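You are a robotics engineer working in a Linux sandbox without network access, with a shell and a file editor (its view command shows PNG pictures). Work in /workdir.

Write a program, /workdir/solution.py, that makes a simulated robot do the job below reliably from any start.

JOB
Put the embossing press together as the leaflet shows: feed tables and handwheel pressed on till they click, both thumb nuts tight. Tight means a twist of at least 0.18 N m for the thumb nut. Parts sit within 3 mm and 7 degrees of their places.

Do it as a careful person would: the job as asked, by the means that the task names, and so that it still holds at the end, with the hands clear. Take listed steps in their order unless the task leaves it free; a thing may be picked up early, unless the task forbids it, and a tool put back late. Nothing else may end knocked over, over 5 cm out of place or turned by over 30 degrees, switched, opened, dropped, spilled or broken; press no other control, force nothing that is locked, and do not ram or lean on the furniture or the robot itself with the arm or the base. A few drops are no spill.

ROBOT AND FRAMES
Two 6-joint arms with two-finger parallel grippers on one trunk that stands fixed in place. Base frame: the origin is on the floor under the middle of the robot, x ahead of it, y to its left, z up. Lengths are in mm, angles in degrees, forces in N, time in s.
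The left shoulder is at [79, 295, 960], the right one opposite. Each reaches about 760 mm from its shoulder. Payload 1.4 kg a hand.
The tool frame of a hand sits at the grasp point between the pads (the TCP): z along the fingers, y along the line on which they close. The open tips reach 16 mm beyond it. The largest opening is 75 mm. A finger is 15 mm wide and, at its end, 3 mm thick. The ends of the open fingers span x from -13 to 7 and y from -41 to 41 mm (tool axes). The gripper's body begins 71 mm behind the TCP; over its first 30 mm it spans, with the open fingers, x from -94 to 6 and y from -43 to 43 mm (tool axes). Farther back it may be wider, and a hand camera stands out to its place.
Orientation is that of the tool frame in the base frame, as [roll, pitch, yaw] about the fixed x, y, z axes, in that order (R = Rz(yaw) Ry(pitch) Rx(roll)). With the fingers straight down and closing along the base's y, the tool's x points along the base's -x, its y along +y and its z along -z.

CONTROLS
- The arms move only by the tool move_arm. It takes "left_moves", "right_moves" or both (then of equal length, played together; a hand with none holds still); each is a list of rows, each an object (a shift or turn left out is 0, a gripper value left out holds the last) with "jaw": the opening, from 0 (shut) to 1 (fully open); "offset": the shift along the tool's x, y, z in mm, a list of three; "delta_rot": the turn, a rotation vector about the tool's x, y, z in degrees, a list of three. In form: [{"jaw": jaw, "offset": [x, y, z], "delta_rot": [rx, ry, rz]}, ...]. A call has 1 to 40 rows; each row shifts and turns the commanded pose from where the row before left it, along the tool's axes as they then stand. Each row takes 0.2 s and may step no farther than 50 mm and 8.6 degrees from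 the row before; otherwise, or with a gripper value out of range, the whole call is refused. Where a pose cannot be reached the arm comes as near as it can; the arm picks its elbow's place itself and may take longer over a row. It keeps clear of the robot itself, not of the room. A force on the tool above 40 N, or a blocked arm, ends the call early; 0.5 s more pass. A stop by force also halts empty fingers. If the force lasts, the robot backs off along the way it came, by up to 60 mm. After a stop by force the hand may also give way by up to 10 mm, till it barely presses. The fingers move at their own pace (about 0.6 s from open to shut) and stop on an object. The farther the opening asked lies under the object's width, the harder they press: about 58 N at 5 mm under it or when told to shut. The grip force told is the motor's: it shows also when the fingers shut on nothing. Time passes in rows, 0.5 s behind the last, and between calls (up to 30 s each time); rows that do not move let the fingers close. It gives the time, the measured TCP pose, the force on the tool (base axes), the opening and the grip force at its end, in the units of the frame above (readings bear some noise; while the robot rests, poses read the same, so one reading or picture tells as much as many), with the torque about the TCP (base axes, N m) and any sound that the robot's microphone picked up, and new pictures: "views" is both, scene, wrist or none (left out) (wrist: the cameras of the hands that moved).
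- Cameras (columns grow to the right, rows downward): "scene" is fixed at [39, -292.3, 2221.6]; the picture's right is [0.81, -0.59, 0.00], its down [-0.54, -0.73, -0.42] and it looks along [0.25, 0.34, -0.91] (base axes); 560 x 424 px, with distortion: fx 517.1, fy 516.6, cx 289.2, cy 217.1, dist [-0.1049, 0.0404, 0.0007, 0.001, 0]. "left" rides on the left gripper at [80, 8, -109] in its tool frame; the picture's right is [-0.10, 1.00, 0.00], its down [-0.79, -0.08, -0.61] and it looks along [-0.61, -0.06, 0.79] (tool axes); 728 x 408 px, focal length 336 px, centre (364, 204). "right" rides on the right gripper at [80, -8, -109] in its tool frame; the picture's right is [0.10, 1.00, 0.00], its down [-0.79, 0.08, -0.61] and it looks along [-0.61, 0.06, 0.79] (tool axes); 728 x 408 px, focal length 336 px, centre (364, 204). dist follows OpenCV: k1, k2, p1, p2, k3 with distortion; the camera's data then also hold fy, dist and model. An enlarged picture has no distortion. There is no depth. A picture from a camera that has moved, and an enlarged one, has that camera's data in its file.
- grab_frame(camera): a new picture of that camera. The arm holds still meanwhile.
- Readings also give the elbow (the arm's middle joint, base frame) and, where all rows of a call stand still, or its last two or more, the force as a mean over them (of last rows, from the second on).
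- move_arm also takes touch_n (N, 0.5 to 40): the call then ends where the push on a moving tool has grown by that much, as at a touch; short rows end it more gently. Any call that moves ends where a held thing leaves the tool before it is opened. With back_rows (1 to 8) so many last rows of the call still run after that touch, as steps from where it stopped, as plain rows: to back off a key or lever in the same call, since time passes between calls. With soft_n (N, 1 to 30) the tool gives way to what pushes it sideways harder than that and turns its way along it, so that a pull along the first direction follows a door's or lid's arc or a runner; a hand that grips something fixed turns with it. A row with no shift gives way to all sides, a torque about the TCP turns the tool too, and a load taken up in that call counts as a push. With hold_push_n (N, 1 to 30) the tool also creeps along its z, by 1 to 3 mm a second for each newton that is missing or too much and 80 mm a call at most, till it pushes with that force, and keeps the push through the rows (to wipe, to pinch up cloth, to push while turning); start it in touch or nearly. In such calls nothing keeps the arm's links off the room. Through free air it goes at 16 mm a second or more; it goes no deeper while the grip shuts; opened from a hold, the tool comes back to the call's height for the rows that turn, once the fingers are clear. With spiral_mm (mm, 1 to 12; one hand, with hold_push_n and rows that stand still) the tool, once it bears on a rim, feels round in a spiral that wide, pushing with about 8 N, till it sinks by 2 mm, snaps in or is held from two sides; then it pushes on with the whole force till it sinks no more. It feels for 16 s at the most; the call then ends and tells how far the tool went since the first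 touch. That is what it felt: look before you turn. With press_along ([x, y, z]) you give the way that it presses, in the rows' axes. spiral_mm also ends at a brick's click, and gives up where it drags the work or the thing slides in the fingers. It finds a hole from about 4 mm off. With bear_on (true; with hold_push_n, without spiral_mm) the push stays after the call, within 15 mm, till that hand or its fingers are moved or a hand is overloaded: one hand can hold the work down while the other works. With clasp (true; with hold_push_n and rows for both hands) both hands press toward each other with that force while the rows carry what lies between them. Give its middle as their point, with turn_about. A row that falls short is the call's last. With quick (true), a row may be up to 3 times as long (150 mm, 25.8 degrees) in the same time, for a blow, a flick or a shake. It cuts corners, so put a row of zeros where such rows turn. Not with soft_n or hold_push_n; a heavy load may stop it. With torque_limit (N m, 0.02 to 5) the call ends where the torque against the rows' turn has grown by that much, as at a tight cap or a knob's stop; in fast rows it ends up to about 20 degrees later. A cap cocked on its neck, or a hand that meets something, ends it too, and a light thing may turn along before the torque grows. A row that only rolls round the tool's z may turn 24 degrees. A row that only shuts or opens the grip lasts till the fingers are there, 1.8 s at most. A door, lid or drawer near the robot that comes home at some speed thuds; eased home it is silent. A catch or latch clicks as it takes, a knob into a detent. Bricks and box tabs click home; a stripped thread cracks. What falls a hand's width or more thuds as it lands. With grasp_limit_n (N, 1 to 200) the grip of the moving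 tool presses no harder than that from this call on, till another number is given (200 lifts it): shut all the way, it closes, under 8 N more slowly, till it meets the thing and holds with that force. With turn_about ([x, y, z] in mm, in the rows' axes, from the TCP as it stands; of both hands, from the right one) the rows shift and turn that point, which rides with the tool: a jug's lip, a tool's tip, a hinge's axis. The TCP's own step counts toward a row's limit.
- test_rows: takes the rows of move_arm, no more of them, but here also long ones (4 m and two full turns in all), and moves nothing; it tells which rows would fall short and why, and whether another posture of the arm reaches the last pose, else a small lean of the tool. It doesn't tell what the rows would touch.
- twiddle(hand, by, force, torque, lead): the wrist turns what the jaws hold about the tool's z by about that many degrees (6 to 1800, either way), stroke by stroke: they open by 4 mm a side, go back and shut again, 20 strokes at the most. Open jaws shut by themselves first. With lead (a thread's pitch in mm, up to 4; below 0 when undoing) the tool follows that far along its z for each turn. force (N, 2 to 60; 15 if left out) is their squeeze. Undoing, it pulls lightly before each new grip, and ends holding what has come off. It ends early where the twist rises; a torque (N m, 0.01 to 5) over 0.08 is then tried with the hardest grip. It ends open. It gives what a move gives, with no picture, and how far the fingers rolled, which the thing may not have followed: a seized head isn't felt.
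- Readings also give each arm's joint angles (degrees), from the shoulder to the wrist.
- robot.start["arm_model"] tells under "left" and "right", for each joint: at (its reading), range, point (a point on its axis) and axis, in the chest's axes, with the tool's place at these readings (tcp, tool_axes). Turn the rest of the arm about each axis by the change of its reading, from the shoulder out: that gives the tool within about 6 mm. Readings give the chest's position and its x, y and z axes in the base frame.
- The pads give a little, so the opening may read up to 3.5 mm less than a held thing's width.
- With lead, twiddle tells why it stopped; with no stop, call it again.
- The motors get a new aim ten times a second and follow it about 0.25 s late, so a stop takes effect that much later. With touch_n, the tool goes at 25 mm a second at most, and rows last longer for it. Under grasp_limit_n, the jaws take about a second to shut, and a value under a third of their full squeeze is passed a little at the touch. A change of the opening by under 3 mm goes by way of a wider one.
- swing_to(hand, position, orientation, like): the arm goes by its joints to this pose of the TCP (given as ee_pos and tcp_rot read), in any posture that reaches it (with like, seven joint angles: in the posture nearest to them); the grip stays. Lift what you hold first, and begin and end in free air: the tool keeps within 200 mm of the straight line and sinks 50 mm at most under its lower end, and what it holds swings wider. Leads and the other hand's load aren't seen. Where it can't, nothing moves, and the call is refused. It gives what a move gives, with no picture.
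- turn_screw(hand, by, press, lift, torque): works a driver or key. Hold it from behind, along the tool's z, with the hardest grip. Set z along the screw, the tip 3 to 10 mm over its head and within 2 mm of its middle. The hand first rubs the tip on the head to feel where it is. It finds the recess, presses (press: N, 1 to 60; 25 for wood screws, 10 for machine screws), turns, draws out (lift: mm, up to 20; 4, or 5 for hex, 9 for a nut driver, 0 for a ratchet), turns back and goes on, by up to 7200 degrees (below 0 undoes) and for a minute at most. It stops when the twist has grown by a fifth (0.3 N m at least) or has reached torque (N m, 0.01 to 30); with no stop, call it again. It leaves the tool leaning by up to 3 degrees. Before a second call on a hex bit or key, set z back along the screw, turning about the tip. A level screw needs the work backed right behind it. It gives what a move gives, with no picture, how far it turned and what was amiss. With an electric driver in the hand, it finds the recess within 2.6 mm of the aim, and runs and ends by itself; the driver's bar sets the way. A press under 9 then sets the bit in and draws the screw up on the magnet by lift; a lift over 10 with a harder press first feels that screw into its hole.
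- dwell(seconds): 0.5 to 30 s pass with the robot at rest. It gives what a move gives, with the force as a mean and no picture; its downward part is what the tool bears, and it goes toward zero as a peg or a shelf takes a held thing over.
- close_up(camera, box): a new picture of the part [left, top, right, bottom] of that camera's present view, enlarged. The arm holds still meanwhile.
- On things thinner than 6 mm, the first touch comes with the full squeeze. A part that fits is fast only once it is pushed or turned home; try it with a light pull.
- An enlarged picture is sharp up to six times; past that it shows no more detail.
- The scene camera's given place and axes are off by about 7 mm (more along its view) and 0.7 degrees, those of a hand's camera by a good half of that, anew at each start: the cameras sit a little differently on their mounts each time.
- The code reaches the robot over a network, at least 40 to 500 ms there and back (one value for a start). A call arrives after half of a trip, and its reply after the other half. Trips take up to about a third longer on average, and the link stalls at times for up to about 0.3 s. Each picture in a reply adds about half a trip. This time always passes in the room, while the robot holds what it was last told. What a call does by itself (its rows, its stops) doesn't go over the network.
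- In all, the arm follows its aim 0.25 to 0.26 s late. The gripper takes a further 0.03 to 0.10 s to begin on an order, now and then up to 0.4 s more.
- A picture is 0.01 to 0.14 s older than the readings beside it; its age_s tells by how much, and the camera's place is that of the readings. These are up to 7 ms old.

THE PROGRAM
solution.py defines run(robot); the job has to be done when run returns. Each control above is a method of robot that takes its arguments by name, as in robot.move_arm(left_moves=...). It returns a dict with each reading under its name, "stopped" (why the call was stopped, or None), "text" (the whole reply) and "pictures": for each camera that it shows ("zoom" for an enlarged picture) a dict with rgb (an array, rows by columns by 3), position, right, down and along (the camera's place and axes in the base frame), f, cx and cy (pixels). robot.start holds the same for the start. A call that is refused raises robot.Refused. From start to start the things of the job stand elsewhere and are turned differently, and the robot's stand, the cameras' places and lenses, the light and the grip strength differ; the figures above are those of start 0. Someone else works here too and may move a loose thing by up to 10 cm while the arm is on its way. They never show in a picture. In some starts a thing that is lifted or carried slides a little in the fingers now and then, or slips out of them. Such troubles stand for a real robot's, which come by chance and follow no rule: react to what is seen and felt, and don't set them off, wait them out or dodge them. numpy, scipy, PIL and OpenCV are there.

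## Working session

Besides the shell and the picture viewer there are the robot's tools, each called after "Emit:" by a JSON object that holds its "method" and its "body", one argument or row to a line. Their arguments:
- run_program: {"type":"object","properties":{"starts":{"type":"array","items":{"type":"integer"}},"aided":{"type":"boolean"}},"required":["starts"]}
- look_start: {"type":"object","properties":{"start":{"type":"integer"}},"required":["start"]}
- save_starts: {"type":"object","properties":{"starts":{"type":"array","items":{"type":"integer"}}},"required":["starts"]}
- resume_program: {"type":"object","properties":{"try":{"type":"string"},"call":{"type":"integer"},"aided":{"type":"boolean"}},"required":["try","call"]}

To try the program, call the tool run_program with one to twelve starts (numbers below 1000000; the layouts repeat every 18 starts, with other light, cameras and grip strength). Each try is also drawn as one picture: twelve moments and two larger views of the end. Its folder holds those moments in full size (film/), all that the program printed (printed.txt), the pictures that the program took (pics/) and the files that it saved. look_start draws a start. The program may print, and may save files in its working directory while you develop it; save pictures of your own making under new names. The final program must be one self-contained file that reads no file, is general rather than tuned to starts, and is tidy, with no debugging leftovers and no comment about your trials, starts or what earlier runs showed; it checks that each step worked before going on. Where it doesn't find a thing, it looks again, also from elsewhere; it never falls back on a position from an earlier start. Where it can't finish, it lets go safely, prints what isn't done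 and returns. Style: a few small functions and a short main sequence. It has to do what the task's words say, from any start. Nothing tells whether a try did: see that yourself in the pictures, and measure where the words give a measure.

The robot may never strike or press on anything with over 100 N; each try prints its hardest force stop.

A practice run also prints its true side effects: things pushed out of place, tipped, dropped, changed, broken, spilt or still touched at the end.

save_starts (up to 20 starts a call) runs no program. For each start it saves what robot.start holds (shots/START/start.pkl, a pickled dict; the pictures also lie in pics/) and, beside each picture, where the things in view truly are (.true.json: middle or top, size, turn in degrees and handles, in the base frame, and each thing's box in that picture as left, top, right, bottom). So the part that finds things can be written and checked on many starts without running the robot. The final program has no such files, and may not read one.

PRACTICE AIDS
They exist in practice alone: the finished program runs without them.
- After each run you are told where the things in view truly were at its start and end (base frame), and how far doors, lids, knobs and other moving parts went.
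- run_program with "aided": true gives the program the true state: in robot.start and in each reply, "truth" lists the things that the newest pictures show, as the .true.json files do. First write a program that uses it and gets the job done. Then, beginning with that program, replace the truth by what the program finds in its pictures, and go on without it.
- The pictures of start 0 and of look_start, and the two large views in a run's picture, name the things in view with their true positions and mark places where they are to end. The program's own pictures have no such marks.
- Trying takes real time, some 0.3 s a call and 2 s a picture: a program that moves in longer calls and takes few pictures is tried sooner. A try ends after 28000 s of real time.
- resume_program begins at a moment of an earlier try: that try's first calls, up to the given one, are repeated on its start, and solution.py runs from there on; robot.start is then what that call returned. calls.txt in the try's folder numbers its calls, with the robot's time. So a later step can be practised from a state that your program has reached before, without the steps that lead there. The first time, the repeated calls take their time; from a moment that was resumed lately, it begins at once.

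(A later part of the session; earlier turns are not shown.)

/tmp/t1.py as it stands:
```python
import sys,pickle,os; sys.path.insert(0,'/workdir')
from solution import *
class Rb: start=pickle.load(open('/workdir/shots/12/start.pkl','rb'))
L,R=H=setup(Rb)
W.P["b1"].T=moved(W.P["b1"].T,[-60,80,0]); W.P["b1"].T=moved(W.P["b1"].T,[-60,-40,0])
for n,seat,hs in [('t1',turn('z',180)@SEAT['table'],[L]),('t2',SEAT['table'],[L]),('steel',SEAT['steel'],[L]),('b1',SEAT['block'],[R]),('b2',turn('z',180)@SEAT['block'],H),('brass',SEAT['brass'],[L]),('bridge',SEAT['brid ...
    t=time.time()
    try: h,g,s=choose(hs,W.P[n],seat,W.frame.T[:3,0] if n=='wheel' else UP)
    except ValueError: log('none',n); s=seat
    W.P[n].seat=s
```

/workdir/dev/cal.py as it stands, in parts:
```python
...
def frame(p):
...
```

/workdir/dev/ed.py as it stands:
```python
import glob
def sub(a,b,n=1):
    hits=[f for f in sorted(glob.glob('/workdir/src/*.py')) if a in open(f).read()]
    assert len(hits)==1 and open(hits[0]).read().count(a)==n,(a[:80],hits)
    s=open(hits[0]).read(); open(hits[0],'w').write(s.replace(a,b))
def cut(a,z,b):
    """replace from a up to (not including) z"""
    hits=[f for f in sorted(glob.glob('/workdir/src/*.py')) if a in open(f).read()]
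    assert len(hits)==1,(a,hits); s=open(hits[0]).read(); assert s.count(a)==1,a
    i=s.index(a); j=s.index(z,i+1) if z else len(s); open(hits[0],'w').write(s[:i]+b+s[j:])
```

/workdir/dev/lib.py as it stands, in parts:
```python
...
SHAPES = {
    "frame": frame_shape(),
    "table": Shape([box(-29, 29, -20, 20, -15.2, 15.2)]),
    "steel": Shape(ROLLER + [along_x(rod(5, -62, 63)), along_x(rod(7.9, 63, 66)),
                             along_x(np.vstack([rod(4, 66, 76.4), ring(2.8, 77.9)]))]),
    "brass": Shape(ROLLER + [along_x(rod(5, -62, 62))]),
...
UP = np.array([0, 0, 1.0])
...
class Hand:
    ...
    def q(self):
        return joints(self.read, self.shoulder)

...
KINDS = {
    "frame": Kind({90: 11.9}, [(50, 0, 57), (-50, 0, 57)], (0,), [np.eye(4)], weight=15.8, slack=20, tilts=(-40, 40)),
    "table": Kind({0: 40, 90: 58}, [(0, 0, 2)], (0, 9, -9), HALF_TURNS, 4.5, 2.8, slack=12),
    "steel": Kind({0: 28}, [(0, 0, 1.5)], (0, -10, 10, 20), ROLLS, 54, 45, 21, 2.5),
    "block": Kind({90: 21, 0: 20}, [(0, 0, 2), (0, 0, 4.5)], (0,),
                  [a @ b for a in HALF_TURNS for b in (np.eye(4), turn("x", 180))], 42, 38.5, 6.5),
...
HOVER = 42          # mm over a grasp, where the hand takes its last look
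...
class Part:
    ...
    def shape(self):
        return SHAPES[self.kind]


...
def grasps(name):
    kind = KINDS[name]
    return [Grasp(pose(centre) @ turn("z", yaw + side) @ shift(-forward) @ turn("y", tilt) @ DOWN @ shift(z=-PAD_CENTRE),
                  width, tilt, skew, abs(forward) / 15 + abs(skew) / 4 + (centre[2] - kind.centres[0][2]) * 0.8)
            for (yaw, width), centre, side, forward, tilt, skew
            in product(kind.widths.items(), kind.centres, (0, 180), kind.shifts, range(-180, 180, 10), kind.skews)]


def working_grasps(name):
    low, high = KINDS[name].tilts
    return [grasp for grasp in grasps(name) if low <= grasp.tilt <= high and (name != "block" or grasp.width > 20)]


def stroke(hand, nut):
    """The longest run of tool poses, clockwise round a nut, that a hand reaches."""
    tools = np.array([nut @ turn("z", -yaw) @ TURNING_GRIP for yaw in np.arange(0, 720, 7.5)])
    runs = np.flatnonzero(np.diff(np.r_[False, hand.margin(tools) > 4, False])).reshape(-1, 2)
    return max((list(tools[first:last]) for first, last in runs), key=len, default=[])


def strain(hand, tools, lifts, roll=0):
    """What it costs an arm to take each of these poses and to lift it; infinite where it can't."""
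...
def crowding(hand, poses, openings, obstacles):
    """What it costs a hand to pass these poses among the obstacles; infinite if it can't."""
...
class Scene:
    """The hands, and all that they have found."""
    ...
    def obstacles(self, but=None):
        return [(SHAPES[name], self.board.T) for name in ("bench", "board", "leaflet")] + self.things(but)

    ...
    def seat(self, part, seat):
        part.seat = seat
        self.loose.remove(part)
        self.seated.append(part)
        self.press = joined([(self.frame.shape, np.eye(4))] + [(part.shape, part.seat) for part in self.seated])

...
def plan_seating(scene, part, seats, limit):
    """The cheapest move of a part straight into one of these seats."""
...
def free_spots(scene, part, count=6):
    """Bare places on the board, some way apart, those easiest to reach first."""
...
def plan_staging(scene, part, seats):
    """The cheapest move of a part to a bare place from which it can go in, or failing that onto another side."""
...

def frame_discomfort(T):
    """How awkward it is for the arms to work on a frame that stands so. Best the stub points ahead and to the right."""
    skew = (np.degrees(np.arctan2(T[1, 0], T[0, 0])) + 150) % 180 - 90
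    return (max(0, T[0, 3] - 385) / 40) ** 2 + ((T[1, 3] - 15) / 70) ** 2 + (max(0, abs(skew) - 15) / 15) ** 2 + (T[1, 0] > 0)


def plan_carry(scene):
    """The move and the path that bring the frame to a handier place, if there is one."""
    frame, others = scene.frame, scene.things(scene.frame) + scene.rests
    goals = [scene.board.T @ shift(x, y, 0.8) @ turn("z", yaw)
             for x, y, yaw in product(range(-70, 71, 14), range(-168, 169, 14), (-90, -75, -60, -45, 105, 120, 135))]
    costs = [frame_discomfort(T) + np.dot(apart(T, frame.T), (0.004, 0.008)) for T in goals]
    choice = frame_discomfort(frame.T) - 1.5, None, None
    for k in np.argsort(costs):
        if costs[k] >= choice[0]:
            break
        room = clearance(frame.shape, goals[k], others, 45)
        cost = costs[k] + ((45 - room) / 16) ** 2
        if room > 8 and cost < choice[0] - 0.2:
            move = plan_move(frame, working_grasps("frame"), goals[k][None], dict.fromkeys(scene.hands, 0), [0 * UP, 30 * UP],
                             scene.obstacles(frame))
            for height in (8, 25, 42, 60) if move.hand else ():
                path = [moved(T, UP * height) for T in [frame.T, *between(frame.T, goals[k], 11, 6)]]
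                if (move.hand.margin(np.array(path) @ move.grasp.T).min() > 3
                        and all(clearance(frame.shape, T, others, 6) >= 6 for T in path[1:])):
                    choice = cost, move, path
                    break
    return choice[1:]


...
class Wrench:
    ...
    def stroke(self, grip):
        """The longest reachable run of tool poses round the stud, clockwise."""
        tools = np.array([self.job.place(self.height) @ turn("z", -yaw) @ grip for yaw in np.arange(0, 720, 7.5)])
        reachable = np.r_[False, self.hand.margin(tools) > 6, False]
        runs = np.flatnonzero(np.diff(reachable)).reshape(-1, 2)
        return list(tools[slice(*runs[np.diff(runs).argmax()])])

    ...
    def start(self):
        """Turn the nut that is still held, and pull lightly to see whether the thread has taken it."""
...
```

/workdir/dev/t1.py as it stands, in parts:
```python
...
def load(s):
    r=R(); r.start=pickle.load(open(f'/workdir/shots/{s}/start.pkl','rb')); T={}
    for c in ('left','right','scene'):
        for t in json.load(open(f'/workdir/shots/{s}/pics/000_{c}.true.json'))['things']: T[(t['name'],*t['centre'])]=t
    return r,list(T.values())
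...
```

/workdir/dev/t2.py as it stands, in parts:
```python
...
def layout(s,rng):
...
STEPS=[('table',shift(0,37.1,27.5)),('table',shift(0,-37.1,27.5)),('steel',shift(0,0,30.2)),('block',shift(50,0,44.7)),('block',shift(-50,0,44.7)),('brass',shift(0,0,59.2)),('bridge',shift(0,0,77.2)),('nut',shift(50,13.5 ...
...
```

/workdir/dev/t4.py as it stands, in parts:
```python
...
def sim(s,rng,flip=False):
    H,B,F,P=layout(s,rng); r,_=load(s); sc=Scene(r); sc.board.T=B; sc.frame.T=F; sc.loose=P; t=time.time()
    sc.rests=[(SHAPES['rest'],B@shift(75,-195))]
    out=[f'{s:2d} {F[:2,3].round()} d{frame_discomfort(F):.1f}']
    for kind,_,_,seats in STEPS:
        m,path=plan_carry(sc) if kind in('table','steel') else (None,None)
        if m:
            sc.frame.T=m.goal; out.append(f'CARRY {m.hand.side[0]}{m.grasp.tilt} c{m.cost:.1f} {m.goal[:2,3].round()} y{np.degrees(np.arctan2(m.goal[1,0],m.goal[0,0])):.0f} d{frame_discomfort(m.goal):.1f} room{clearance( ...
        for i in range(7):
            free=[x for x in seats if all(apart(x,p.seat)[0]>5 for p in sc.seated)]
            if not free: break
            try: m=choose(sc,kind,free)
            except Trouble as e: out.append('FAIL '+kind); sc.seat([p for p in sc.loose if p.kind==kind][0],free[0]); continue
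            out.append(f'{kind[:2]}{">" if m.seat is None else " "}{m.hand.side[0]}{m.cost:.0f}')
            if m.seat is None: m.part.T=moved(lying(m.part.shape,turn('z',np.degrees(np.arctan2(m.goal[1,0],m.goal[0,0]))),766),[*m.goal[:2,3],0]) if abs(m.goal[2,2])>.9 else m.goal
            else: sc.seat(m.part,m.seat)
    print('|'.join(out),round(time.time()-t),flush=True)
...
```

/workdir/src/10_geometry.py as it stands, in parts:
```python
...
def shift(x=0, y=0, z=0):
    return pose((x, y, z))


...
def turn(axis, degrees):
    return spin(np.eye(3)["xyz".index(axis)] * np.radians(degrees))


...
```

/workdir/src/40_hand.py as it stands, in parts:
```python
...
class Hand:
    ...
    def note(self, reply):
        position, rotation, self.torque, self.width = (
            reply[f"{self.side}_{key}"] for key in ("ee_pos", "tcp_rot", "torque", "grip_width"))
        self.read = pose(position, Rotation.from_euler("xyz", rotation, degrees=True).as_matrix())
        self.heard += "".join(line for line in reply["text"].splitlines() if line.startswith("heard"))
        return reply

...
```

View /workdir/start0/pics/000_scene.png

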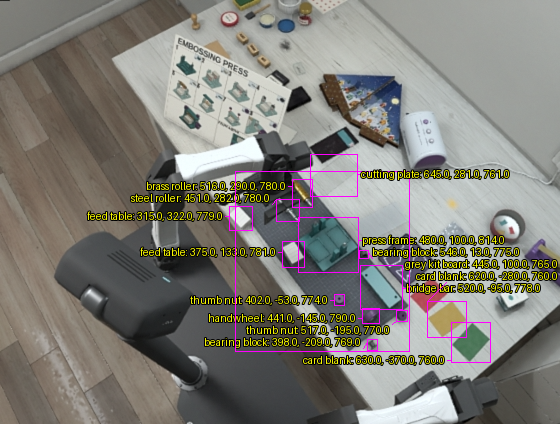

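```bash
cd /workdir && cat src/[0-9]*.py > dev/lib.py && cd dev && cat t2.py | head -40; cat t1.py | head -30; cat t4a.txt t4b.txt
```

```text
"""offline: planner on true layouts"""
from t1 import *
NAMES={'press frame':'frame','steel roller':'steel','brass roller':'brass','bearing block':'block','bridge bar':'bridge','feed table':'table','thumb nut':'nut','handwheel':'wheel'}
def layout(s,rng):
    r,truth=load(s); P=[]
    B=[t['centre'] for t in truth if 'board' in t['name']]; bx,by=B[0][:2] if B else {2:(545,-50),3:(495,-50)}[s]
    for t in truth:
        k=NAMES.get(t['name'])
        if k in (None,'steel','brass','wheel'): continue
        R=turn('z',t['yaw'])
        if t['tilt']>=80: R=R@turn('y',90)
        elif k in('block','nut') and t['tilt']>5 and max(abs(t['centre'][0]-bx)-110,abs(t['centre'][1]-by)-285)>-8:
            d=np.array([t['centre'][0]-bx,t['centre'][1]-by,0.]); d=np.sign(d)*((abs(d[0])-110>abs(d[1])-285)==np.array([1,0,2])); R=spin(np.cross(UP,d)*np.radians(t['tilt']))@R
        elif k=='block' and t['tilt']>25: R=R@turn('x' if t['tilt']<33 else 'y',t['tilt']*rng.choice([-1,1]))
        elif k=='nut' and t['tilt']>25: R=turn('z',rng.uniform(0,360))@turn('x',t['tilt'])
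        elif k!='frame': R=turn('y',-t['tilt'])@R
        P.append(Part(k,pose(t['centre'])@R@pose(-SHAPES[k].middle)))
    B=[t['centre'] for t in truth if 'board' in t['name']]; bx,by=B[0][:2] if B else {2:(545,-50),3:(495,-50)}[s]
    for k,o in (('steel',(6,190,780)),('brass',(71,190,780)),('wheel',(-4,-245,790))): P.append(Part(k,shift(bx+o[0],by+o[1],o[2])@turn('z',-90)))
    F=[p for p in P if p.kind=='frame'][0]; P.remove(F)
    return [Hand(r,x) for x in ('left','right')],shift(bx,by,766),F.T,P
STEPS=[('table',shift(0,37.1,27.5)),('table',shift(0,-37.1,27.5)),('steel',shift(0,0,30.2)),('block',shift(50,0,44.7)),('block',shift(-50,0,44.7)),('brass',shift(0,0,59.2)),('bridge',shift(0,0,77.2)),('nut',shift(50,13.5,95.2)),('nut',shift(-50,-13.5,95.2)),('wheel',shift(75,0,30.2))]
def evaluate(H,B,F,P,clear=False):
    P=list(P); seated=[]; out=[]; todo=list(STEPS)
    while todo:
        k=todo[0][0]; K=KINDS[k]; seats=[s for n,s in todo if n==k]; way=F[:3,:3]@K.way; m=Move()
        goals=np.array([F@s@S for s in seats for S in K.stances])
        for p in [p for p in P if p.kind==k]:
            obs=[(SHAPES[n],B) for n in ('bench','board','leaflet')]+[(SHAPES['frame'],F)]+seated+[(q.shape,q.T) for q in P if q is not p and (not clear or np.linalg.norm((q.T-F)[:2,3])>120)]
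            n=plan_move(H,p,working_grasps(k),goals,0,[way*K.release,way*(K.release+12),way*(K.entry+14)],obs,min(m.cost,30),K.roll)
            if n.cost<m.cost: m=n
        if m.hand:
            i=min(range(len(todo)),key=lambda i:(todo[i][0]!=k,apart(F@todo[i][1],m.goal)[0])); P.remove(m.part); out.append(f'{k[:3]} {m.hand.side[0]}{m.grasp.tilt:+3d} {m.cost:4.1f}')
        else: i=0; P.remove([p for p in P if p.kind==k][0]); out.append(f'{k[:3]} ---------')
        seated.append((SHAPES[k],F@todo.pop(i)[1]))
    return out
if __name__=='__main__':
    rng=np.random.default_rng(0)
    for s in map(int,sys.argv[2:]):
        H,B,F,P=layout(s,rng); t=time.time(); F=shift(min(F[0,3],B[0,3]+45),F[1,3],766.5)@turn('z',float(sys.argv[1]))
import sys,pickle,json,time; sys.path.insert(0,'/workdir/dev')
from lib import *
np.set_printoptions(precision=1,suppress=True,linewidth=160)
class R: pass
def load(s):
    r=R(); r.start=pickle.load(open(f'/workdir/shots/{s}/start.pkl','rb')); T={}
    for c in ('left','right','scene'):
        for t in json.load(open(f'/workdir/shots/{s}/pics/000_{c}.true.json'))['things']: T[(t['name'],*t['centre'])]=t
    return r,list(T.values())
def dots(im,v,shape,T,col,**k):
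    for u in v.edges(shape,T,**k)[1]: cv2.circle(im,(int(u[0]*8),int(u[1]*8)),5,col,-1,cv2.LINE_AA,3)
if __name__=='__main__':
  ims=[]
  for s in range(18):
    r,truth=load(s)
    for side in ('left','right'):
        h=Hand(r,side); v=View(r.start['pictures'][side],h.pose@h.mount,h.screens()); t=time.time()
        b=spot_board(v); B=[t for t in truth if 'board' in t['name']]
        n=len(v.edges(SHAPES['board'],b.T,outline_only=True)[0])
        print(s,side,round(b.score,2),n,b.T[:3,3],np.degrees(gap(b.T,np.eye(4))[3:]),B and B[0]['centre'],round(time.time()-t,1))
        im=v.rgb[:,:,::-1].copy(); dots(im,v,SHAPES['board'],b.T,(0,0,255),outline_only=True); ims.append(cv2.resize(im[::-1,::-1],None,fx=.4,fy=.4,interpolation=cv2.INTER_AREA))
  cv2.imwrite('dev/a.png',np.vstack([np.hstack(ims[i:i+6]) for i in range(0,36,6)]))
 0 [480. 100.] d8.1|ta l3|ta l4|CARRY l-10 c0.4 [375.  58.] y-75 d0.4 room38 h8 (4s)|st l4|bl r5|bl r13|br l1|br r5|nu r1|nu r6|wh r2 10
 1 [501.  65.] d11.4|CARRY l-10 c0.5 [325. -48.] y105 d1.8 room29 h25 (1s)|ta l0|ta l1|st l4|bl r3|bl l3|br l1|br r0|nu r1|nu r1|wh r1 10
 2 [590. -46.] d33.1|CARRY r-30 c2.9 [475. -22.] y-45 d5.3 room19 h8 (0s)|ta l3|ta l4|st l7|bl r5|bl>r16|bl r5|br>l8|br l1|br>r6|br r2|nu r6|FAIL nut|wh r4 22
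 3 [573. -43.] d34.0|CARRY r-30 c3.7 [ 425. -190.] y-75 d9.6 room23 h42 (2s)|ta r0|ta r3|CARRY r-10 c0.3 [425. -22.] y-45 d1.3 room36 h10 (3s)|st l4|bl r4|FAIL block|br l5|br r6|nu r2|nu>r7|nu r1|wh r2 17
 4 [445. -24.] d12.8|CARRY l-30 c2.8 [409. -36.] y-75 d0.9 room31 h25 (1s)|ta l2|ta r3|st l4|bl r3|bl r4|br l1|br r0|nu r1|nu r1|wh r1 9
 5 [407.  69.] d4.7|CARRY l0 c0.5 [339.  50.] y-60 d0.2 room29 h25 (1s)|ta l0|ta>l1|ta l1|st l4|bl l4|bl r4|br l1|br r0|nu r1|nu l2|wh r1 18
 6 [465.  30.] d18.0|CARRY l-10 c0.9 [395.  22.] y-45 d0.1 room32 h8 (0s)|ta l0|ta l1|st l4|bl l3|bl r3|br l1|br r1|nu r1|nu r2|wh r1 8
 7 [562. 147.] d24.9|CARRY l-20 c1.1 [375. -26.] y-90 d1.3 room39 h42 (1s)|ta l2|ta l4|st l4|bl l3|bl r5|br l1|br r1|nu l1|nu r4|wh r3 12
 8 [449.  24.] d5.8|CARRY r-10 c0.3 [409.   8.] y-45 d0.4 room40 h8 (0s)|ta l1|ta l2|st l4|bl l3|bl>r9|bl r4|br l1|br r0|nu r1|nu r2|wh r2 15
 9 [ 530. -112.] d26.7|CARRY r-20 c4.0 [487. -58.] y-45 d7.6 room9 h42 (4s)|ta r3|ta l4|st l9|bl r3|bl r8|br r13|br r1|nu r1|FAIL nut|wh r4 17
10 [514.  89.] d27.5|CARRY l-10 c1.2 [403.   2.] y-45 d0.2 room20 h42 (1s)|ta l0|ta l1|st l4|bl l3|bl r6|br l1|br r1|nu r1|nu r4|wh r1 9
11 [389.  58.] d1.4|ta l0|ta r4|st l4|bl r4|bl l4|br l1|br>r7|br l0|nu r1|nu l2|wh r7 8
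12 [380.   0.] d1.0|ta r3|ta>l3|ta l3|st l4|bl r4|bl l6|br l1|br r0|nu r1|nu>r5|nu r1|wh r4 38
13 [519.  -1.] d11.3|CARRY l-20 c1.4 [473.  14.] y-60 d4.8 room24 h8 (3s)|ta l1|ta l3|st l5|bl l4|bl r5|br l2|FAIL bridge|nu>r3|nu l1|FAIL nut|wh r4 25
14 [437. -38.] d7.5|CARRY l-30 c3.2 [415. -36.] y-75 d1.1 room38 h8 (2s)|ta r2|ta l2|st l4|bl r3|bl>r9|bl l3|br l1|br r1|nu r1|nu r1|wh r1 18
15 [ 528. -113.] d24.2|CARRY r0 c5.4 [ 459. -114.] y-45 d6.8 room18 h8 (3s)|ta r2|ta r3|CARRY r0 c0.0 [375. -30.] y-45 d0.4 room15 h10 (7s)|st l4|bl r3|bl>r9|bl r3|br l1|br r1|nu r1|nu r4|wh r1 18
16 [505.  60.] d9.4|CARRY l0 c0.4 [475.  36.] y-60 d5.2 room45 h8 (0s)|ta l1|ta l6|st l5|bl r6|bl>r15|bl l3|br l7|FAIL bridge|nu>l9|nu l1|FAIL nut|wh r4 16
17 [430. -50.] d3.1|ta r1|ta l3|CARRY r0 c0.0 [325. -22.] y-45 d0.3 room36 h8 (2s)|st l4|bl r4|bl l4|br l0|br r0|nu r1|nu r4|wh r1 8
```

```bash
cd /workdir/dev && cat > z1.py <<'E'
from t2 import *
ims=[]
for s in (2,9,13,16,3,15):
    r,truth=load(s); H,B,F,P=layout(s,np.random.default_rng(s)); p=r.start['pictures']['scene']
    print(s,B[:2,3],F[:2,3],[(q.kind[:2],*q.T[:2,3].round().astype(int).tolist()) for q in P])
    X=np.stack(np.meshgrid(np.arange(750,200,-1.5),np.arange(450,-450,-1.5),760,indexing='ij'),-1)[:,:,0]
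    R_=np.c_[p['right'],p['down'],p['along']]; L=(X-p['position'])@R_
    u=cv2.projectPoints(L.reshape(-1,3),np.zeros(3),np.zeros(3),np.array([[p['f'],0,p['cx']],[0,p['f'],p['cy']],[0,0,1.]]),np.array(p.get('dist',[-.1,.04,0,0,0])))[0].reshape(*X.shape[:2],2).astype(np.float32)
    im=cv2.remap(p['rgb'],u,None,cv2.INTER_CUBIC)[:,:,::-1].copy()
    for x in range(200,750,50): cv2.putText(im,str(x),(0,int((750-x)/1.5)),0,.4,(0,0,255),1); cv2.line(im,(30,int((750-x)/1.5)),(40,int((750-x)/1.5)),(0,0,255))
    cv2.putText(im,str(s),(280,20),0,.7,(0,0,255),2); ims.append(im)
cv2.imwrite('a.png',np.vstack([np.hstack(ims[:3]),np.hstack(ims[3:])]))
E
python3 z1.py
```

```text
2 [545. -50.] [590. -46.] [('bl', 456, -292), ('bl', 465, -356), ('br', 589, -368), ('ta', 469, 210), ('nu', 598, -177), ('ta', 419, -148), ('nu', 415, 53), ('st', 551, 140), ('br', 616, 140), ('wh', 541, -295)]
9 [ 445. -100.] [ 530. -112.] [('bl', 320, -345), ('bl', 383, -221), ('br', 520, -295), ('ta', 377, 135), ('nu', 340, -238), ('ta', 417, -148), ('nu', 328, -87), ('st', 451, 90), ('br', 516, 90), ('wh', 441, -345)]
13 [445.   0.] [519.  -1.] [('bl', 306, 51), ('bl', 359, -22), ('br', 520, -195), ('ta', 374, -81), ('nu', 417, -188), ('ta', 385, 110), ('nu', 327, -247), ('st', 451, 190), ('br', 516, 190), ('wh', 441, -245)]
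16 [545.  50.] [505.  60.] [('bl', 454, -179), ('bl', 619, -38), ('br', 620, -145), ('ta', 418, 291), ('nu', 510, -84), ('ta', 413, 206), ('nu', 564, -327), ('st', 551, 240), ('br', 616, 240), ('wh', 541, -195)]
3 [495. -50.] [573. -43.] [('bl', 405, -380), ('bl', 552, -349), ('br', 570, -245), ('ta', 408, 102), ('nu', 369, -318), ('ta', 395, -69), ('nu', 601, -150), ('st', 501, 140), ('br', 566, 140), ('wh', 491, -295)]
15 [ 445. -100.] [ 528. -113.] [('bl', 399, -396), ('bl', 358, -158), ('br', 520, -295), ('ta', 327, 113), ('nu', 327, -280), ('ta', 353, -60), ('nu', 373, -339), ('st', 451, 90), ('br', 516, 90), ('wh', 441, -345)]
```

View /workdir/dev/a.png

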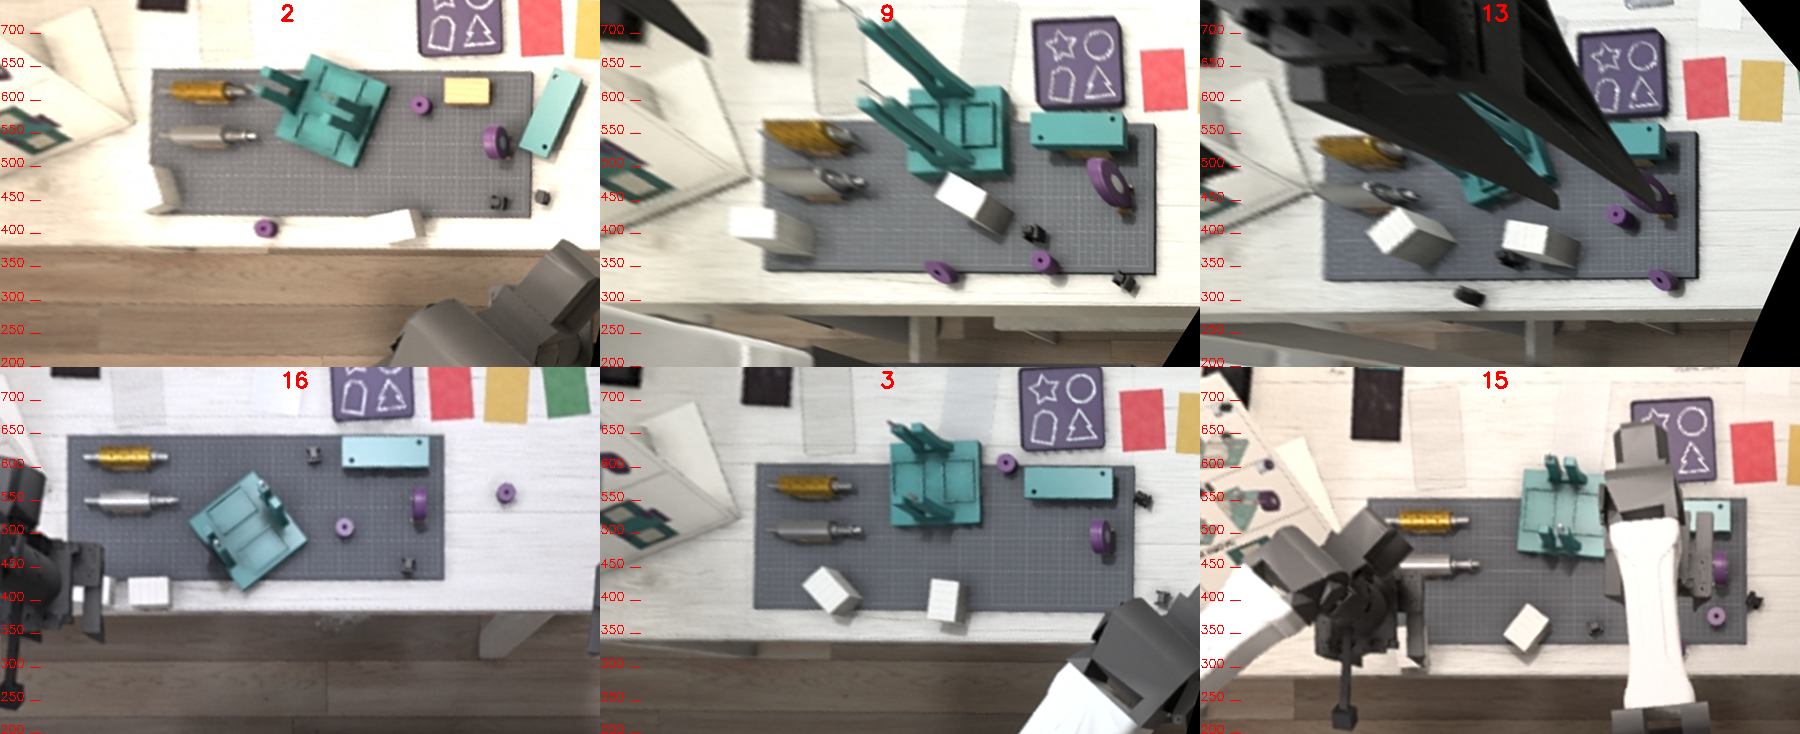

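```bash
cd /workdir/dev && grep -n LIMITS src_018/40_hand.py | head -1 && cat > z2.py <<'E'
from t2 import layout
from t1 import *
r,_=load(16); H,B,F,P=layout(16,np.random.default_rng(0))
def seatcost(h,F,kind,seat):
    K=KINDS[kind]; way=F[:3,:3]@K.way; goals=np.array([F@seat@s for s in K.stances]); tools=np.array([g.T for g in working_grasps(kind)])[:,None]
    return strain(h,goals@tools,[way*x for x in (K.release,K.release+12,K.entry+14)],K.roll).min()
for x in (440,465,480):
  for yaw in (-45,-60,-75,-90,-105,-120):
    out=[]
    for y in (-120,-60,0,60,120):
        F=shift(x,y,766)@turn('z',yaw); c=[]
        for kind,_,_,seats in STEPS[1:]:
            if kind=='block': continue
            if kind=='nut': c.append('n'+'/'.join(str(max(len(stroke(h,F@s)) for h in H)) for s in seats))
            elif kind=='bridge': c.append('B%2.0f/%2.0f'%tuple(min(99,seatcost(h,F,kind,seats[0])) for h in H))
            else: c.append(kind[0]+'%2.0f'%min(99,seatcost(H[kind=='wheel'],F,kind,seats[0])))
        out.append(' '.join(c).ljust(27))
    print(x,f'{yaw:4d}','|'.join(out))
E
python3 z2.py
```

```text
7:LIMITS = np.array([(-140, 140), (-88, 118), (16, 175), (-88, 88), (-88, 88), (-118, 118)])
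440  -45 s 1 b 1 B99/ 0 n30/30 w 0  |s 1 b 1 B99/ 0 n30/31 w 0  |s 0 b 0 B99/ 1 n16/30 w 0  |s 0 b 0 B99/99 n20/30 w 2  |s 0 b 0 B 0/99 n30/30 w 2  
440  -60 s 1 b 1 B99/ 0 n30/30 w 0  |s 1 b 1 B99/ 0 n30/30 w 0  |s 0 b 0 B99/ 1 n25/31 w 0  |s 0 b 0 B 2/99 n20/30 w 2  |s 0 b 0 B 0/99 n30/31 w 2  
440  -75 s 1 b 1 B99/ 0 n30/30 w 0  |s 1 b 1 B99/ 0 n30/30 w 0  |s 0 b 0 B99/ 1 n30/30 w 0  |s 0 b 0 B 1/ 2 n23/30 w 0  |s 0 b 0 B 0/ 4 n30/30 w 1  
440  -90 s 1 b 1 B99/ 0 n30/30 w 0  |s 1 b 1 B99/ 0 n30/30 w 0  |s 0 b 0 B99/99 n30/30 w 0  |s 0 b 0 B 0/99 n28/30 w 0  |s 0 b 0 B 0/99 n31/30 w 1  
440 -105 s 2 b 2 B 4/ 0 n30/30 w 0  |s 1 b 1 B 2/ 1 n30/31 w 0  |s 0 b 0 B 1/99 n30/30 w 0  |s 0 b 0 B 0/99 n31/30 w 0  |s 0 b 0 B 0/99 n30/30 w 0  
440 -120 s 2 b 2 B99/ 0 n30/31 w 0  |s 1 b 1 B99/ 2 n30/28 w 0  |s 0 b 0 B 1/99 n30/30 w 0  |s 0 b 0 B 0/99 n30/30 w 0  |s 0 b 0 B 0/99 n30/30 w 0  
465  -45 s 1 b 1 B99/ 0 n30/31 w 0  |s 1 b 1 B99/ 0 n22/30 w 1  |s 0 b 0 B99/ 4 n0/31 w 1   |s 0 b 0 B99/99 n0/30 w 2   |s 0 b 0 B 1/99 n24/30 w 2  
465  -60 s 1 b 1 B99/ 0 n30/30 w 0  |s 1 b 1 B99/ 1 n28/30 w 0  |s 1 b 1 B99/99 n9/30 w 0   |s 0 b 0 B99/99 n0/30 w 2   |s 0 b 0 B 1/99 n26/30 w 2  
465  -75 s 2 b 2 B99/ 0 n30/30 w 0  |s 1 b 1 B99/ 0 n30/30 w 0  |s 1 b 1 B99/ 1 n20/30 w 0  |s 0 b 0 B99/ 2 n6/30 w 1   |s 0 b 0 B 0/ 4 n28/30 w 1  
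465  -90 s 2 b 2 B99/ 0 n30/30 w 0  |s 1 b 1 B99/ 2 n30/28 w 0  |s 1 b 1 B99/99 n28/30 w 0  |s 0 b 0 B 2/99 n14/30 w 0  |s 0 b 0 B 0/99 n30/30 w 1  
465 -105 s 2 b 2 B 4/ 0 n30/31 w 0  |s 1 b 1 B 2/99 n30/21 w 0  |s 1 b 1 B 1/99 n30/30 w 0  |s 0 b 0 B 0/99 n21/30 w 0  |s 0 b 0 B 0/99 n31/30 w 1  
465 -120 s 2 b 2 B99/ 1 n30/30 w 0  |s 1 b 1 B99/99 n30/14 w 0  |s 1 b 1 B99/99 n30/28 w 0  |s 0 b 0 B 1/99 n28/30 w 0  |s 0 b 0 B 0/99 n30/30 w 1  
480  -45 s 1 b 1 B99/ 1 n28/30 w 1  |s 1 b 1 B99/ 1 n12/30 w 1  |s 1 b 1 B99/99 n0/30 w 2   |s 0 b 0 B99/99 n0/31 w 2   |s 0 b 0 B99/99 n15/31 w 2  
480  -60 s 2 b 2 B99/ 0 n30/30 w 0  |s 1 b 1 B99/ 1 n21/30 w 0  |s 1 b 1 B99/99 n0/30 w 2   |s 0 b 0 B99/99 n0/30 w 2   |s 0 b 0 B99/99 n17/30 w 2  
480  -75 s 2 b 2 B99/ 0 n30/31 w 0  |s 1 b 1 B99/ 1 n29/29 w 0  |s 1 b 1 B99/ 1 n9/30 w 0   |s 0 b 0 B99/ 3 n0/30 w 1   |s 0 b 0 B 1/99 n21/30 w 2  
480  -90 s 2 b 2 B99/ 1 n30/30 w 0  |s 1 b 1 B99/ 2 n30/21 w 0  |s 1 b 1 B99/99 n21/30 w 0  |s 0 b 0 B 2/99 n0/30 w 1   |s 0 b 0 B 1/99 n27/30 w 1  
480 -105 s 3 b 3 B99/ 1 n30/30 w 0  |s 2 b 2 B 3/99 n30/12 w 0  |s 1 b 1 B 1/99 n28/28 w 0  |s 0 b 0 B 1/99 n12/30 w 0  |s 0 b 0 B 0/99 n30/30 w 1  
480 -120 s 2 b 2 B99/99 n30/27 w 0  |s 2 b 2 B99/99 n30/0 w 0   |s 1 b 1 B99/99 n30/21 w 0  |s 1 b 1 B 1/99 n21/30 w 0  |s 0 b 0 B 0/99 n30/30 w 1  
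```

```bash
cd /workdir/dev && cat > p2.py <<'E'
from ed import *
cut('def frame_discomfort(T):','def plan_carry','''def frame_discomfort(scene, T):
    """How awkward it is to work on a frame that stands so. Best it is near both arms, with the stub ahead and to the right."""
    left, right = (max(0, np.linalg.norm(T[:2, 3] - hand.shoulder[:2]) - 445) for hand in scene.hands)
    skew = (np.degrees(np.arctan2(T[1, 0], T[0, 0])) + 152) % 180 - 90
    return (left / 60) ** 2 + (right / 20) ** 2 + (max(0, 350 - T[0, 3]) / 50) ** 2 + (max(0, abs(skew) - 13) / 13) ** 2 + (T[1, 0] > 0)


''')
sub('costs = [frame_discomfort(T) +','costs = [frame_discomfort(scene, T) +')
sub('frame_discomfort(frame.T) - 1.5','frame_discomfort(scene, frame.T) - 1.5')
E
python3 p2.py; cat ../src/[0-9]*.py > lib.py; sed -i 's/frame_discomfort(F)/frame_discomfort(sc,F)/; s/frame_discomfort(m.goal)/frame_discomfort(sc,m.goal)/; s/{kind\[:2\]}/{"BR" if kind=="bridge" else kind[:2]}/' t4.py
(python3 t4.py 0 1 2 3 4 5 6 7 8 > t4a.txt &  python3 t4.py 9 10 11 12 13 14 15 16 17 > t4b.txt; wait); cat t4a.txt t4b.txt
```

```text
 0 [480. 100.] d47.0|CARRY l-10 c0.5 [445.  44.] y-45 d12.9 room12 h42 (1s)|ta l1|ta l5|CARRY l0 c0.3 [375.  44.] y-75 d1.1 room25 h26 (5s)|st l4|bl r5|bl r13|br l1|BR r4|nu r1|nu r2|wh r1 10
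 1 [501.  65.] d44.4|CARRY l-10 c0.5 [325. -48.] y105 d1.2 room29 h25 (1s)|ta l0|ta l1|st l4|bl r3|bl l3|br l1|BR r0|nu r1|nu r1|wh r1 9
 2 [590. -46.] d68.8|CARRY r-30 c2.9 [475. -36.] y-45 d7.8 room14 h8 (0s)|ta l3|ta l4|CARRY r-10 c0.5 [475. -92.] y-45 d5.4 room45 h9 (2s)|st l9|bl r3|FAIL block|br>l10|br l3|FAIL bridge|nu r3|nu r9|wh r4 19
 3 [573. -43.] d66.7|CARRY r-30 c3.7 [ 425. -190.] y-75 d7.7 room23 h42 (1s)|ta r0|ta r3|CARRY r-10 c0.3 [425. -36.] y-60 d0.8 room35 h10 (2s)|st l5|bl r4|FAIL block|br l6|BR r6|nu r2|nu>r7|nu l1|wh r1 23
 4 [445. -24.] d19.0|CARRY l-30 c2.8 [409. -36.] y-75 d0.4 room31 h25 (1s)|ta l2|ta r3|st l4|bl r3|bl r4|br l1|BR r0|nu r1|nu r1|wh r1 7
 5 [407.  69.] d14.2|CARRY l0 c0.5 [339.  50.] y-60 d0.1 room29 h25 (1s)|ta l0|ta>l1|ta l1|st l4|bl l4|bl r4|br l1|BR r0|nu r1|nu l2|wh r1 16
 6 [465.  30.] d33.7|CARRY r-10 c0.9 [395.   8.] y-60 d0.3 room31 h8 (1s)|ta l0|ta l1|st l4|bl l3|bl r3|br l1|BR r1|nu r1|nu r1|wh r1 7
 7 [562. 147.] d133.2|CARRY l-20 c1.1 [375. -26.] y-90 d1.4 room39 h42 (1s)|ta l2|ta l4|st l4|bl l3|bl r5|br l1|BR r1|nu l1|nu r4|wh r3 10
 8 [449.  24.] d15.4|CARRY r-10 c0.4 [395.   8.] y-45 d0.3 room33 h8 (0s)|ta l1|ta l4|st l4|bl l3|bl>r9|bl r4|br l1|BR r0|nu r1|nu r1|wh r1 19
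 9 [ 530. -112.] d34.4|CARRY r-20 c4.0 [487. -58.] y-45 d8.8 room9 h42 (3s)|ta r3|ta l4|CARRY r-10 c0.3 [445. -86.] y-75 d2.8 room26 h10 (5s)|st r8|bl r3|bl r7|br l6|BR r1|nu r1|nu r8|wh r1 13
10 [514.  89.] d80.2|CARRY l-10 c1.2 [375. -40.] y-45 d0.2 room23 h42 (0s)|ta l0|ta l1|st l4|bl l3|bl r5|br l1|BR r1|nu r1|nu r4|wh r1 8
11 [389.  58.] d5.6|CARRY l0 c0.1 [375.  22.] y-75 d0.1 room45 h8 (0s)|ta l0|ta l4|st l4|bl r3|bl l4|br l1|BR r1|nu r1|nu l2|wh r1 7
12 [380.   0.] d1.3|ta r3|ta>l3|ta l3|st l4|bl r4|bl l6|br l1|BR r0|nu r1|nu>r5|nu r1|wh r4 33
13 [519.  -1.] d29.4|CARRY l-20 c1.3 [473. -28.] y-75 d8.0 room10 h8 (2s)|ta l3|ta l5|st l7|bl r4|bl l5|br l3|BR r1|nu r4|nu>r5|nu l1|wh r1 18
14 [437. -38.] d9.8|CARRY l-30 c3.2 [415. -36.] y-75 d0.5 room38 h8 (1s)|ta r2|ta l2|st l4|bl r3|bl>r9|bl l3|br l1|BR r1|nu r1|nu r1|wh r1 14
15 [ 528. -113.] d30.1|CARRY r0 c0.3 [ 473. -114.] y135 d6.7 room27 h8 (2s)|ta r2|ta r6|CARRY r0 c0.1 [375. -44.] y120 d1.1 room16 h27 (4s)|st r8|bl r4|bl>r9|bl r3|br l1|BR r1|nu r1|nu r4|wh r1 19
16 [505.  60.] d41.6|CARRY l0 c0.4 [475.   8.] y-60 d14.0 room21 h8 (1s)|ta l1|ta l6|st l6|bl r6|FAIL block|br l8|FAIL bridge|nu>r9|nu l1|FAIL nut|wh r4 20
17 [430. -50.] d2.5|ta r1|ta l3|CARRY r0 c0.0 [353. -64.] y-75 d0.1 room45 h8 (2s)|st l4|bl r4|bl l4|br l0|BR r0|nu r1|nu r4|wh r1 8
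```

```bash
cd /workdir/dev && cat > z3.py <<'E'
from t2 import layout
from t1 import *
import lib
for s,kind,Fn in ((2,'block',(475,-92,-45)),(2,'bridge',(475,-92,-45)),(3,'block',(425,-36,-60)),(16,'block',(475,8,-60)),(16,'bridge',(475,-60,-60))):
    H,B,F,P=layout(s,np.random.default_rng(s)); r,tr=load(s); sc=Scene(r); sc.board.T=B; sc.frame.T=shift(*Fn[:2],766.8)@turn('z',Fn[2])
    sc.loose=[p for p in P if p.kind not in ('table','steel')]; sc.rests=[(SHAPES['rest'],B@shift(75,-195))]
    if kind=='bridge': sc.loose=[p for p in sc.loose if p.kind not in('block','brass')]
    seats=[x for x in STEPS if x[0]==kind][0][3]
    for p in [p for p in sc.loose if p.kind==kind]:
        print(s,kind,p.T[:3,3],'z',p.T[:3,2],'x',p.T[:3,0],'spots',[x[:2].round().astype(int).tolist() for x in free_spots(sc,p)])
        for h in sc.hands:
            G=grasps(kind); K=KINDS[kind]
            tools=(p.T@np.array(K.stances))@np.array([g.take for g in G])[:,None]; c=strain(h,tools,[0*UP,18*UP,HOVER*UP])
            idx=np.dstack(np.unravel_index(np.argsort(c.ravel()),c.shape))[0][:5]
            print('   ',h.side,[(G[i].tilt,G[i].width,G[i].skew,round(c[i,j],1),round(crowding(h,[tools[i,j]],(G[i].width,G[i].opening),sc.obstacles(p)),1)) for i,j in idx if c[i,j]<99])
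        print('    seat',plan_seating(sc,p,seats,np.inf).cost,'each',[plan_seating(sc,p,[x],np.inf).cost for x in seats],'stage',[plan_staging(sc,p,[x]).cost for x in seats])
E
python3 z3.py
```

```text
2 block [ 456. -292.  775.] z [0. 0. 1.] x [-0.1 -1.   0. ] spots [[465, 110], [505, 70], [465, 170], [525, 130], [565, 30], [605, -10]]
    left []
    right [(-180, 21, 0, np.float64(0.0), np.float64(7.8)), (-180, 21, 0, np.float64(0.0), inf), (-180, 21, 0, np.float64(0.0), np.float64(7.8)), (0, 21, 0, np.float64(0.0), np.float64(0.6)), (-180, 21, 0, np.float64(0.0), inf)]
    seat 2.879111741297596 each [np.float64(3.1082841124933793), np.float64(2.879111741297596)] stage [np.float64(12.0441952152884), np.float64(12.026072793781868)]
2 block [ 465. -356.  771.] z [-0.1 -1.   0. ] x [-0. -0. -1.] spots [[465, 110], [505, 70], [465, 170], [525, 130], [565, 30], [605, -10]]
    left []
    right [(-90, 20, 0, np.float64(0.3), np.float64(0.6)), (-90, 20, 0, np.float64(0.3), np.float64(0.6)), (-90, 20, 0, np.float64(0.3), np.float64(0.6)), (-90, 20, 0, np.float64(0.3), np.float64(0.6)), (90, 20, 0, np.float64(0.3), np.float64(0.6))]
    seat inf each [inf, inf] stage [inf, inf]
2 bridge [ 589.  -368.   771.9] z [0. 0. 1.] x [-0.9  0.4  0. ] spots [[465, 170], [525, 130], [565, 90], [525, 190], [585, 150], [625, 50]]
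    left []
    right [(-20, 43.8, 20, np.float64(0.5), np.float64(2.9)), (-20, 43.8, 20, np.float64(0.5), np.float64(2.9)), (-20, 43.8, 0, np.float64(0.5), np.float64(3.1)), (-20, 43.8, 0, np.float64(0.5), np.float64(3.1)), (-20, 43.8, -20, np.float64(0.8), np.float64(1.4))]
    seat inf each [inf] stage [inf]
3 block [ 405. -380.  769.] z [0. 0. 1.] x [-1.   0.2  0. ] spots [[415, 110], [475, 110], [415, 170], [415, -190], [475, 170], [475, -190]]
    left []
    right [(0, 20, 0, np.float64(0.0), 0.0), (0, 20, 0, np.float64(0.0), 0.0), (0, 20, 0, np.float64(0.0), np.float64(0.6)), (0, 20, 0, np.float64(0.0), np.float64(0.6)), (-180, 20, 0, np.float64(0.0), np.float64(7.8))]
    seat 3.1891137996534824 each [np.float64(3.1891137996534824), np.float64(3.1950912613551625)] stage [np.float64(4.067342645022373), np.float64(4.073320106724053)]
3 block [ 552. -349.  770.] z [ 0.  -0.5  0.9] x [-0.4 -0.8 -0.5] spots [[415, 110], [475, 110], [415, 170], [415, -190], [475, 170], [475, -190]]
    left []
    right [(-20, 21, 0, np.float64(2.4), inf), (-20, 21, 0, np.float64(2.4), inf), (-20, 21, 0, np.float64(2.4), inf), (-20, 21, 0, np.float64(2.4), inf), (160, 21, 0, np.float64(2.4), inf)]
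    seat inf each [inf, inf] stage [inf, inf]
16 block [ 454. -179.  775.] z [0. 0. 1.] x [-1.   0.1  0. ] spots [[465, -150], [465, 170], [525, 150], [465, 230], [585, 110], [525, 210]]
    left [(130, 20, 0, np.float64(3.3), inf), (130, 20, 0, np.float64(3.3), inf), (130, 20, 0, np.float64(3.3), inf), (130, 20, 0, np.float64(3.3), inf), (-50, 20, 0, np.float64(3.3), np.float64(4.8))]
    right [(0, 20, 0, np.float64(0.0), 0.0), (0, 20, 0, np.float64(0.0), 0.0), (0, 20, 0, np.float64(0.0), np.float64(0.6)), (0, 20, 0, np.float64(0.0), np.float64(0.6)), (-180, 20, 0, np.float64(0.0), np.float64(7.8))]
    seat 5.0627405541258526 each [np.float64(5.0627405541258526), np.float64(5.2165642035861515)] stage [np.float64(5.731468957690378), np.float64(5.885292607150678)]
16 block [619. -38. 775.] z [0. 0. 1.] x [1.  0.1 0. ] spots [[465, 170], [525, 150], [465, 230], [585, 110], [525, 210], [625, 10]]
    left [(-60, 20, 0, np.float64(4.6), inf), (-60, 20, 0, np.float64(4.6), inf), (-60, 20, 0, np.float64(4.6), inf), (-60, 20, 0, np.float64(4.6), inf), (120, 20, 0, np.float64(4.6), inf)]
    right [(-40, 20, 0, np.float64(2.1), inf), (-40, 20, 0, np.float64(2.1), inf), (140, 20, 0, np.float64(2.1), inf), (140, 20, 0, np.float64(2.1), inf), (140, 20, 0, np.float64(2.1), inf)]
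    seat inf each [inf, inf] stage [inf, inf]
16 bridge [ 620.  -145.   779.9] z [0. 0. 1.] x [ 0. -1.  0.] spots [[465, 150], [525, 150], [465, 210], [585, 110], [525, 210], [625, 70]]
    left []
    right [(-50, 43.8, -20, np.float64(3.3), np.float64(0.0)), (-50, 43.8, -20, np.float64(3.3), np.float64(0.0)), (-40, 43.8, -20, np.float64(4.6), 0.0), (-40, 43.8, -20, np.float64(4.6), 0.0), (-60, 43.8, -20, np.float64(4.7), inf)]
    seat inf each [inf] stage [inf]
```

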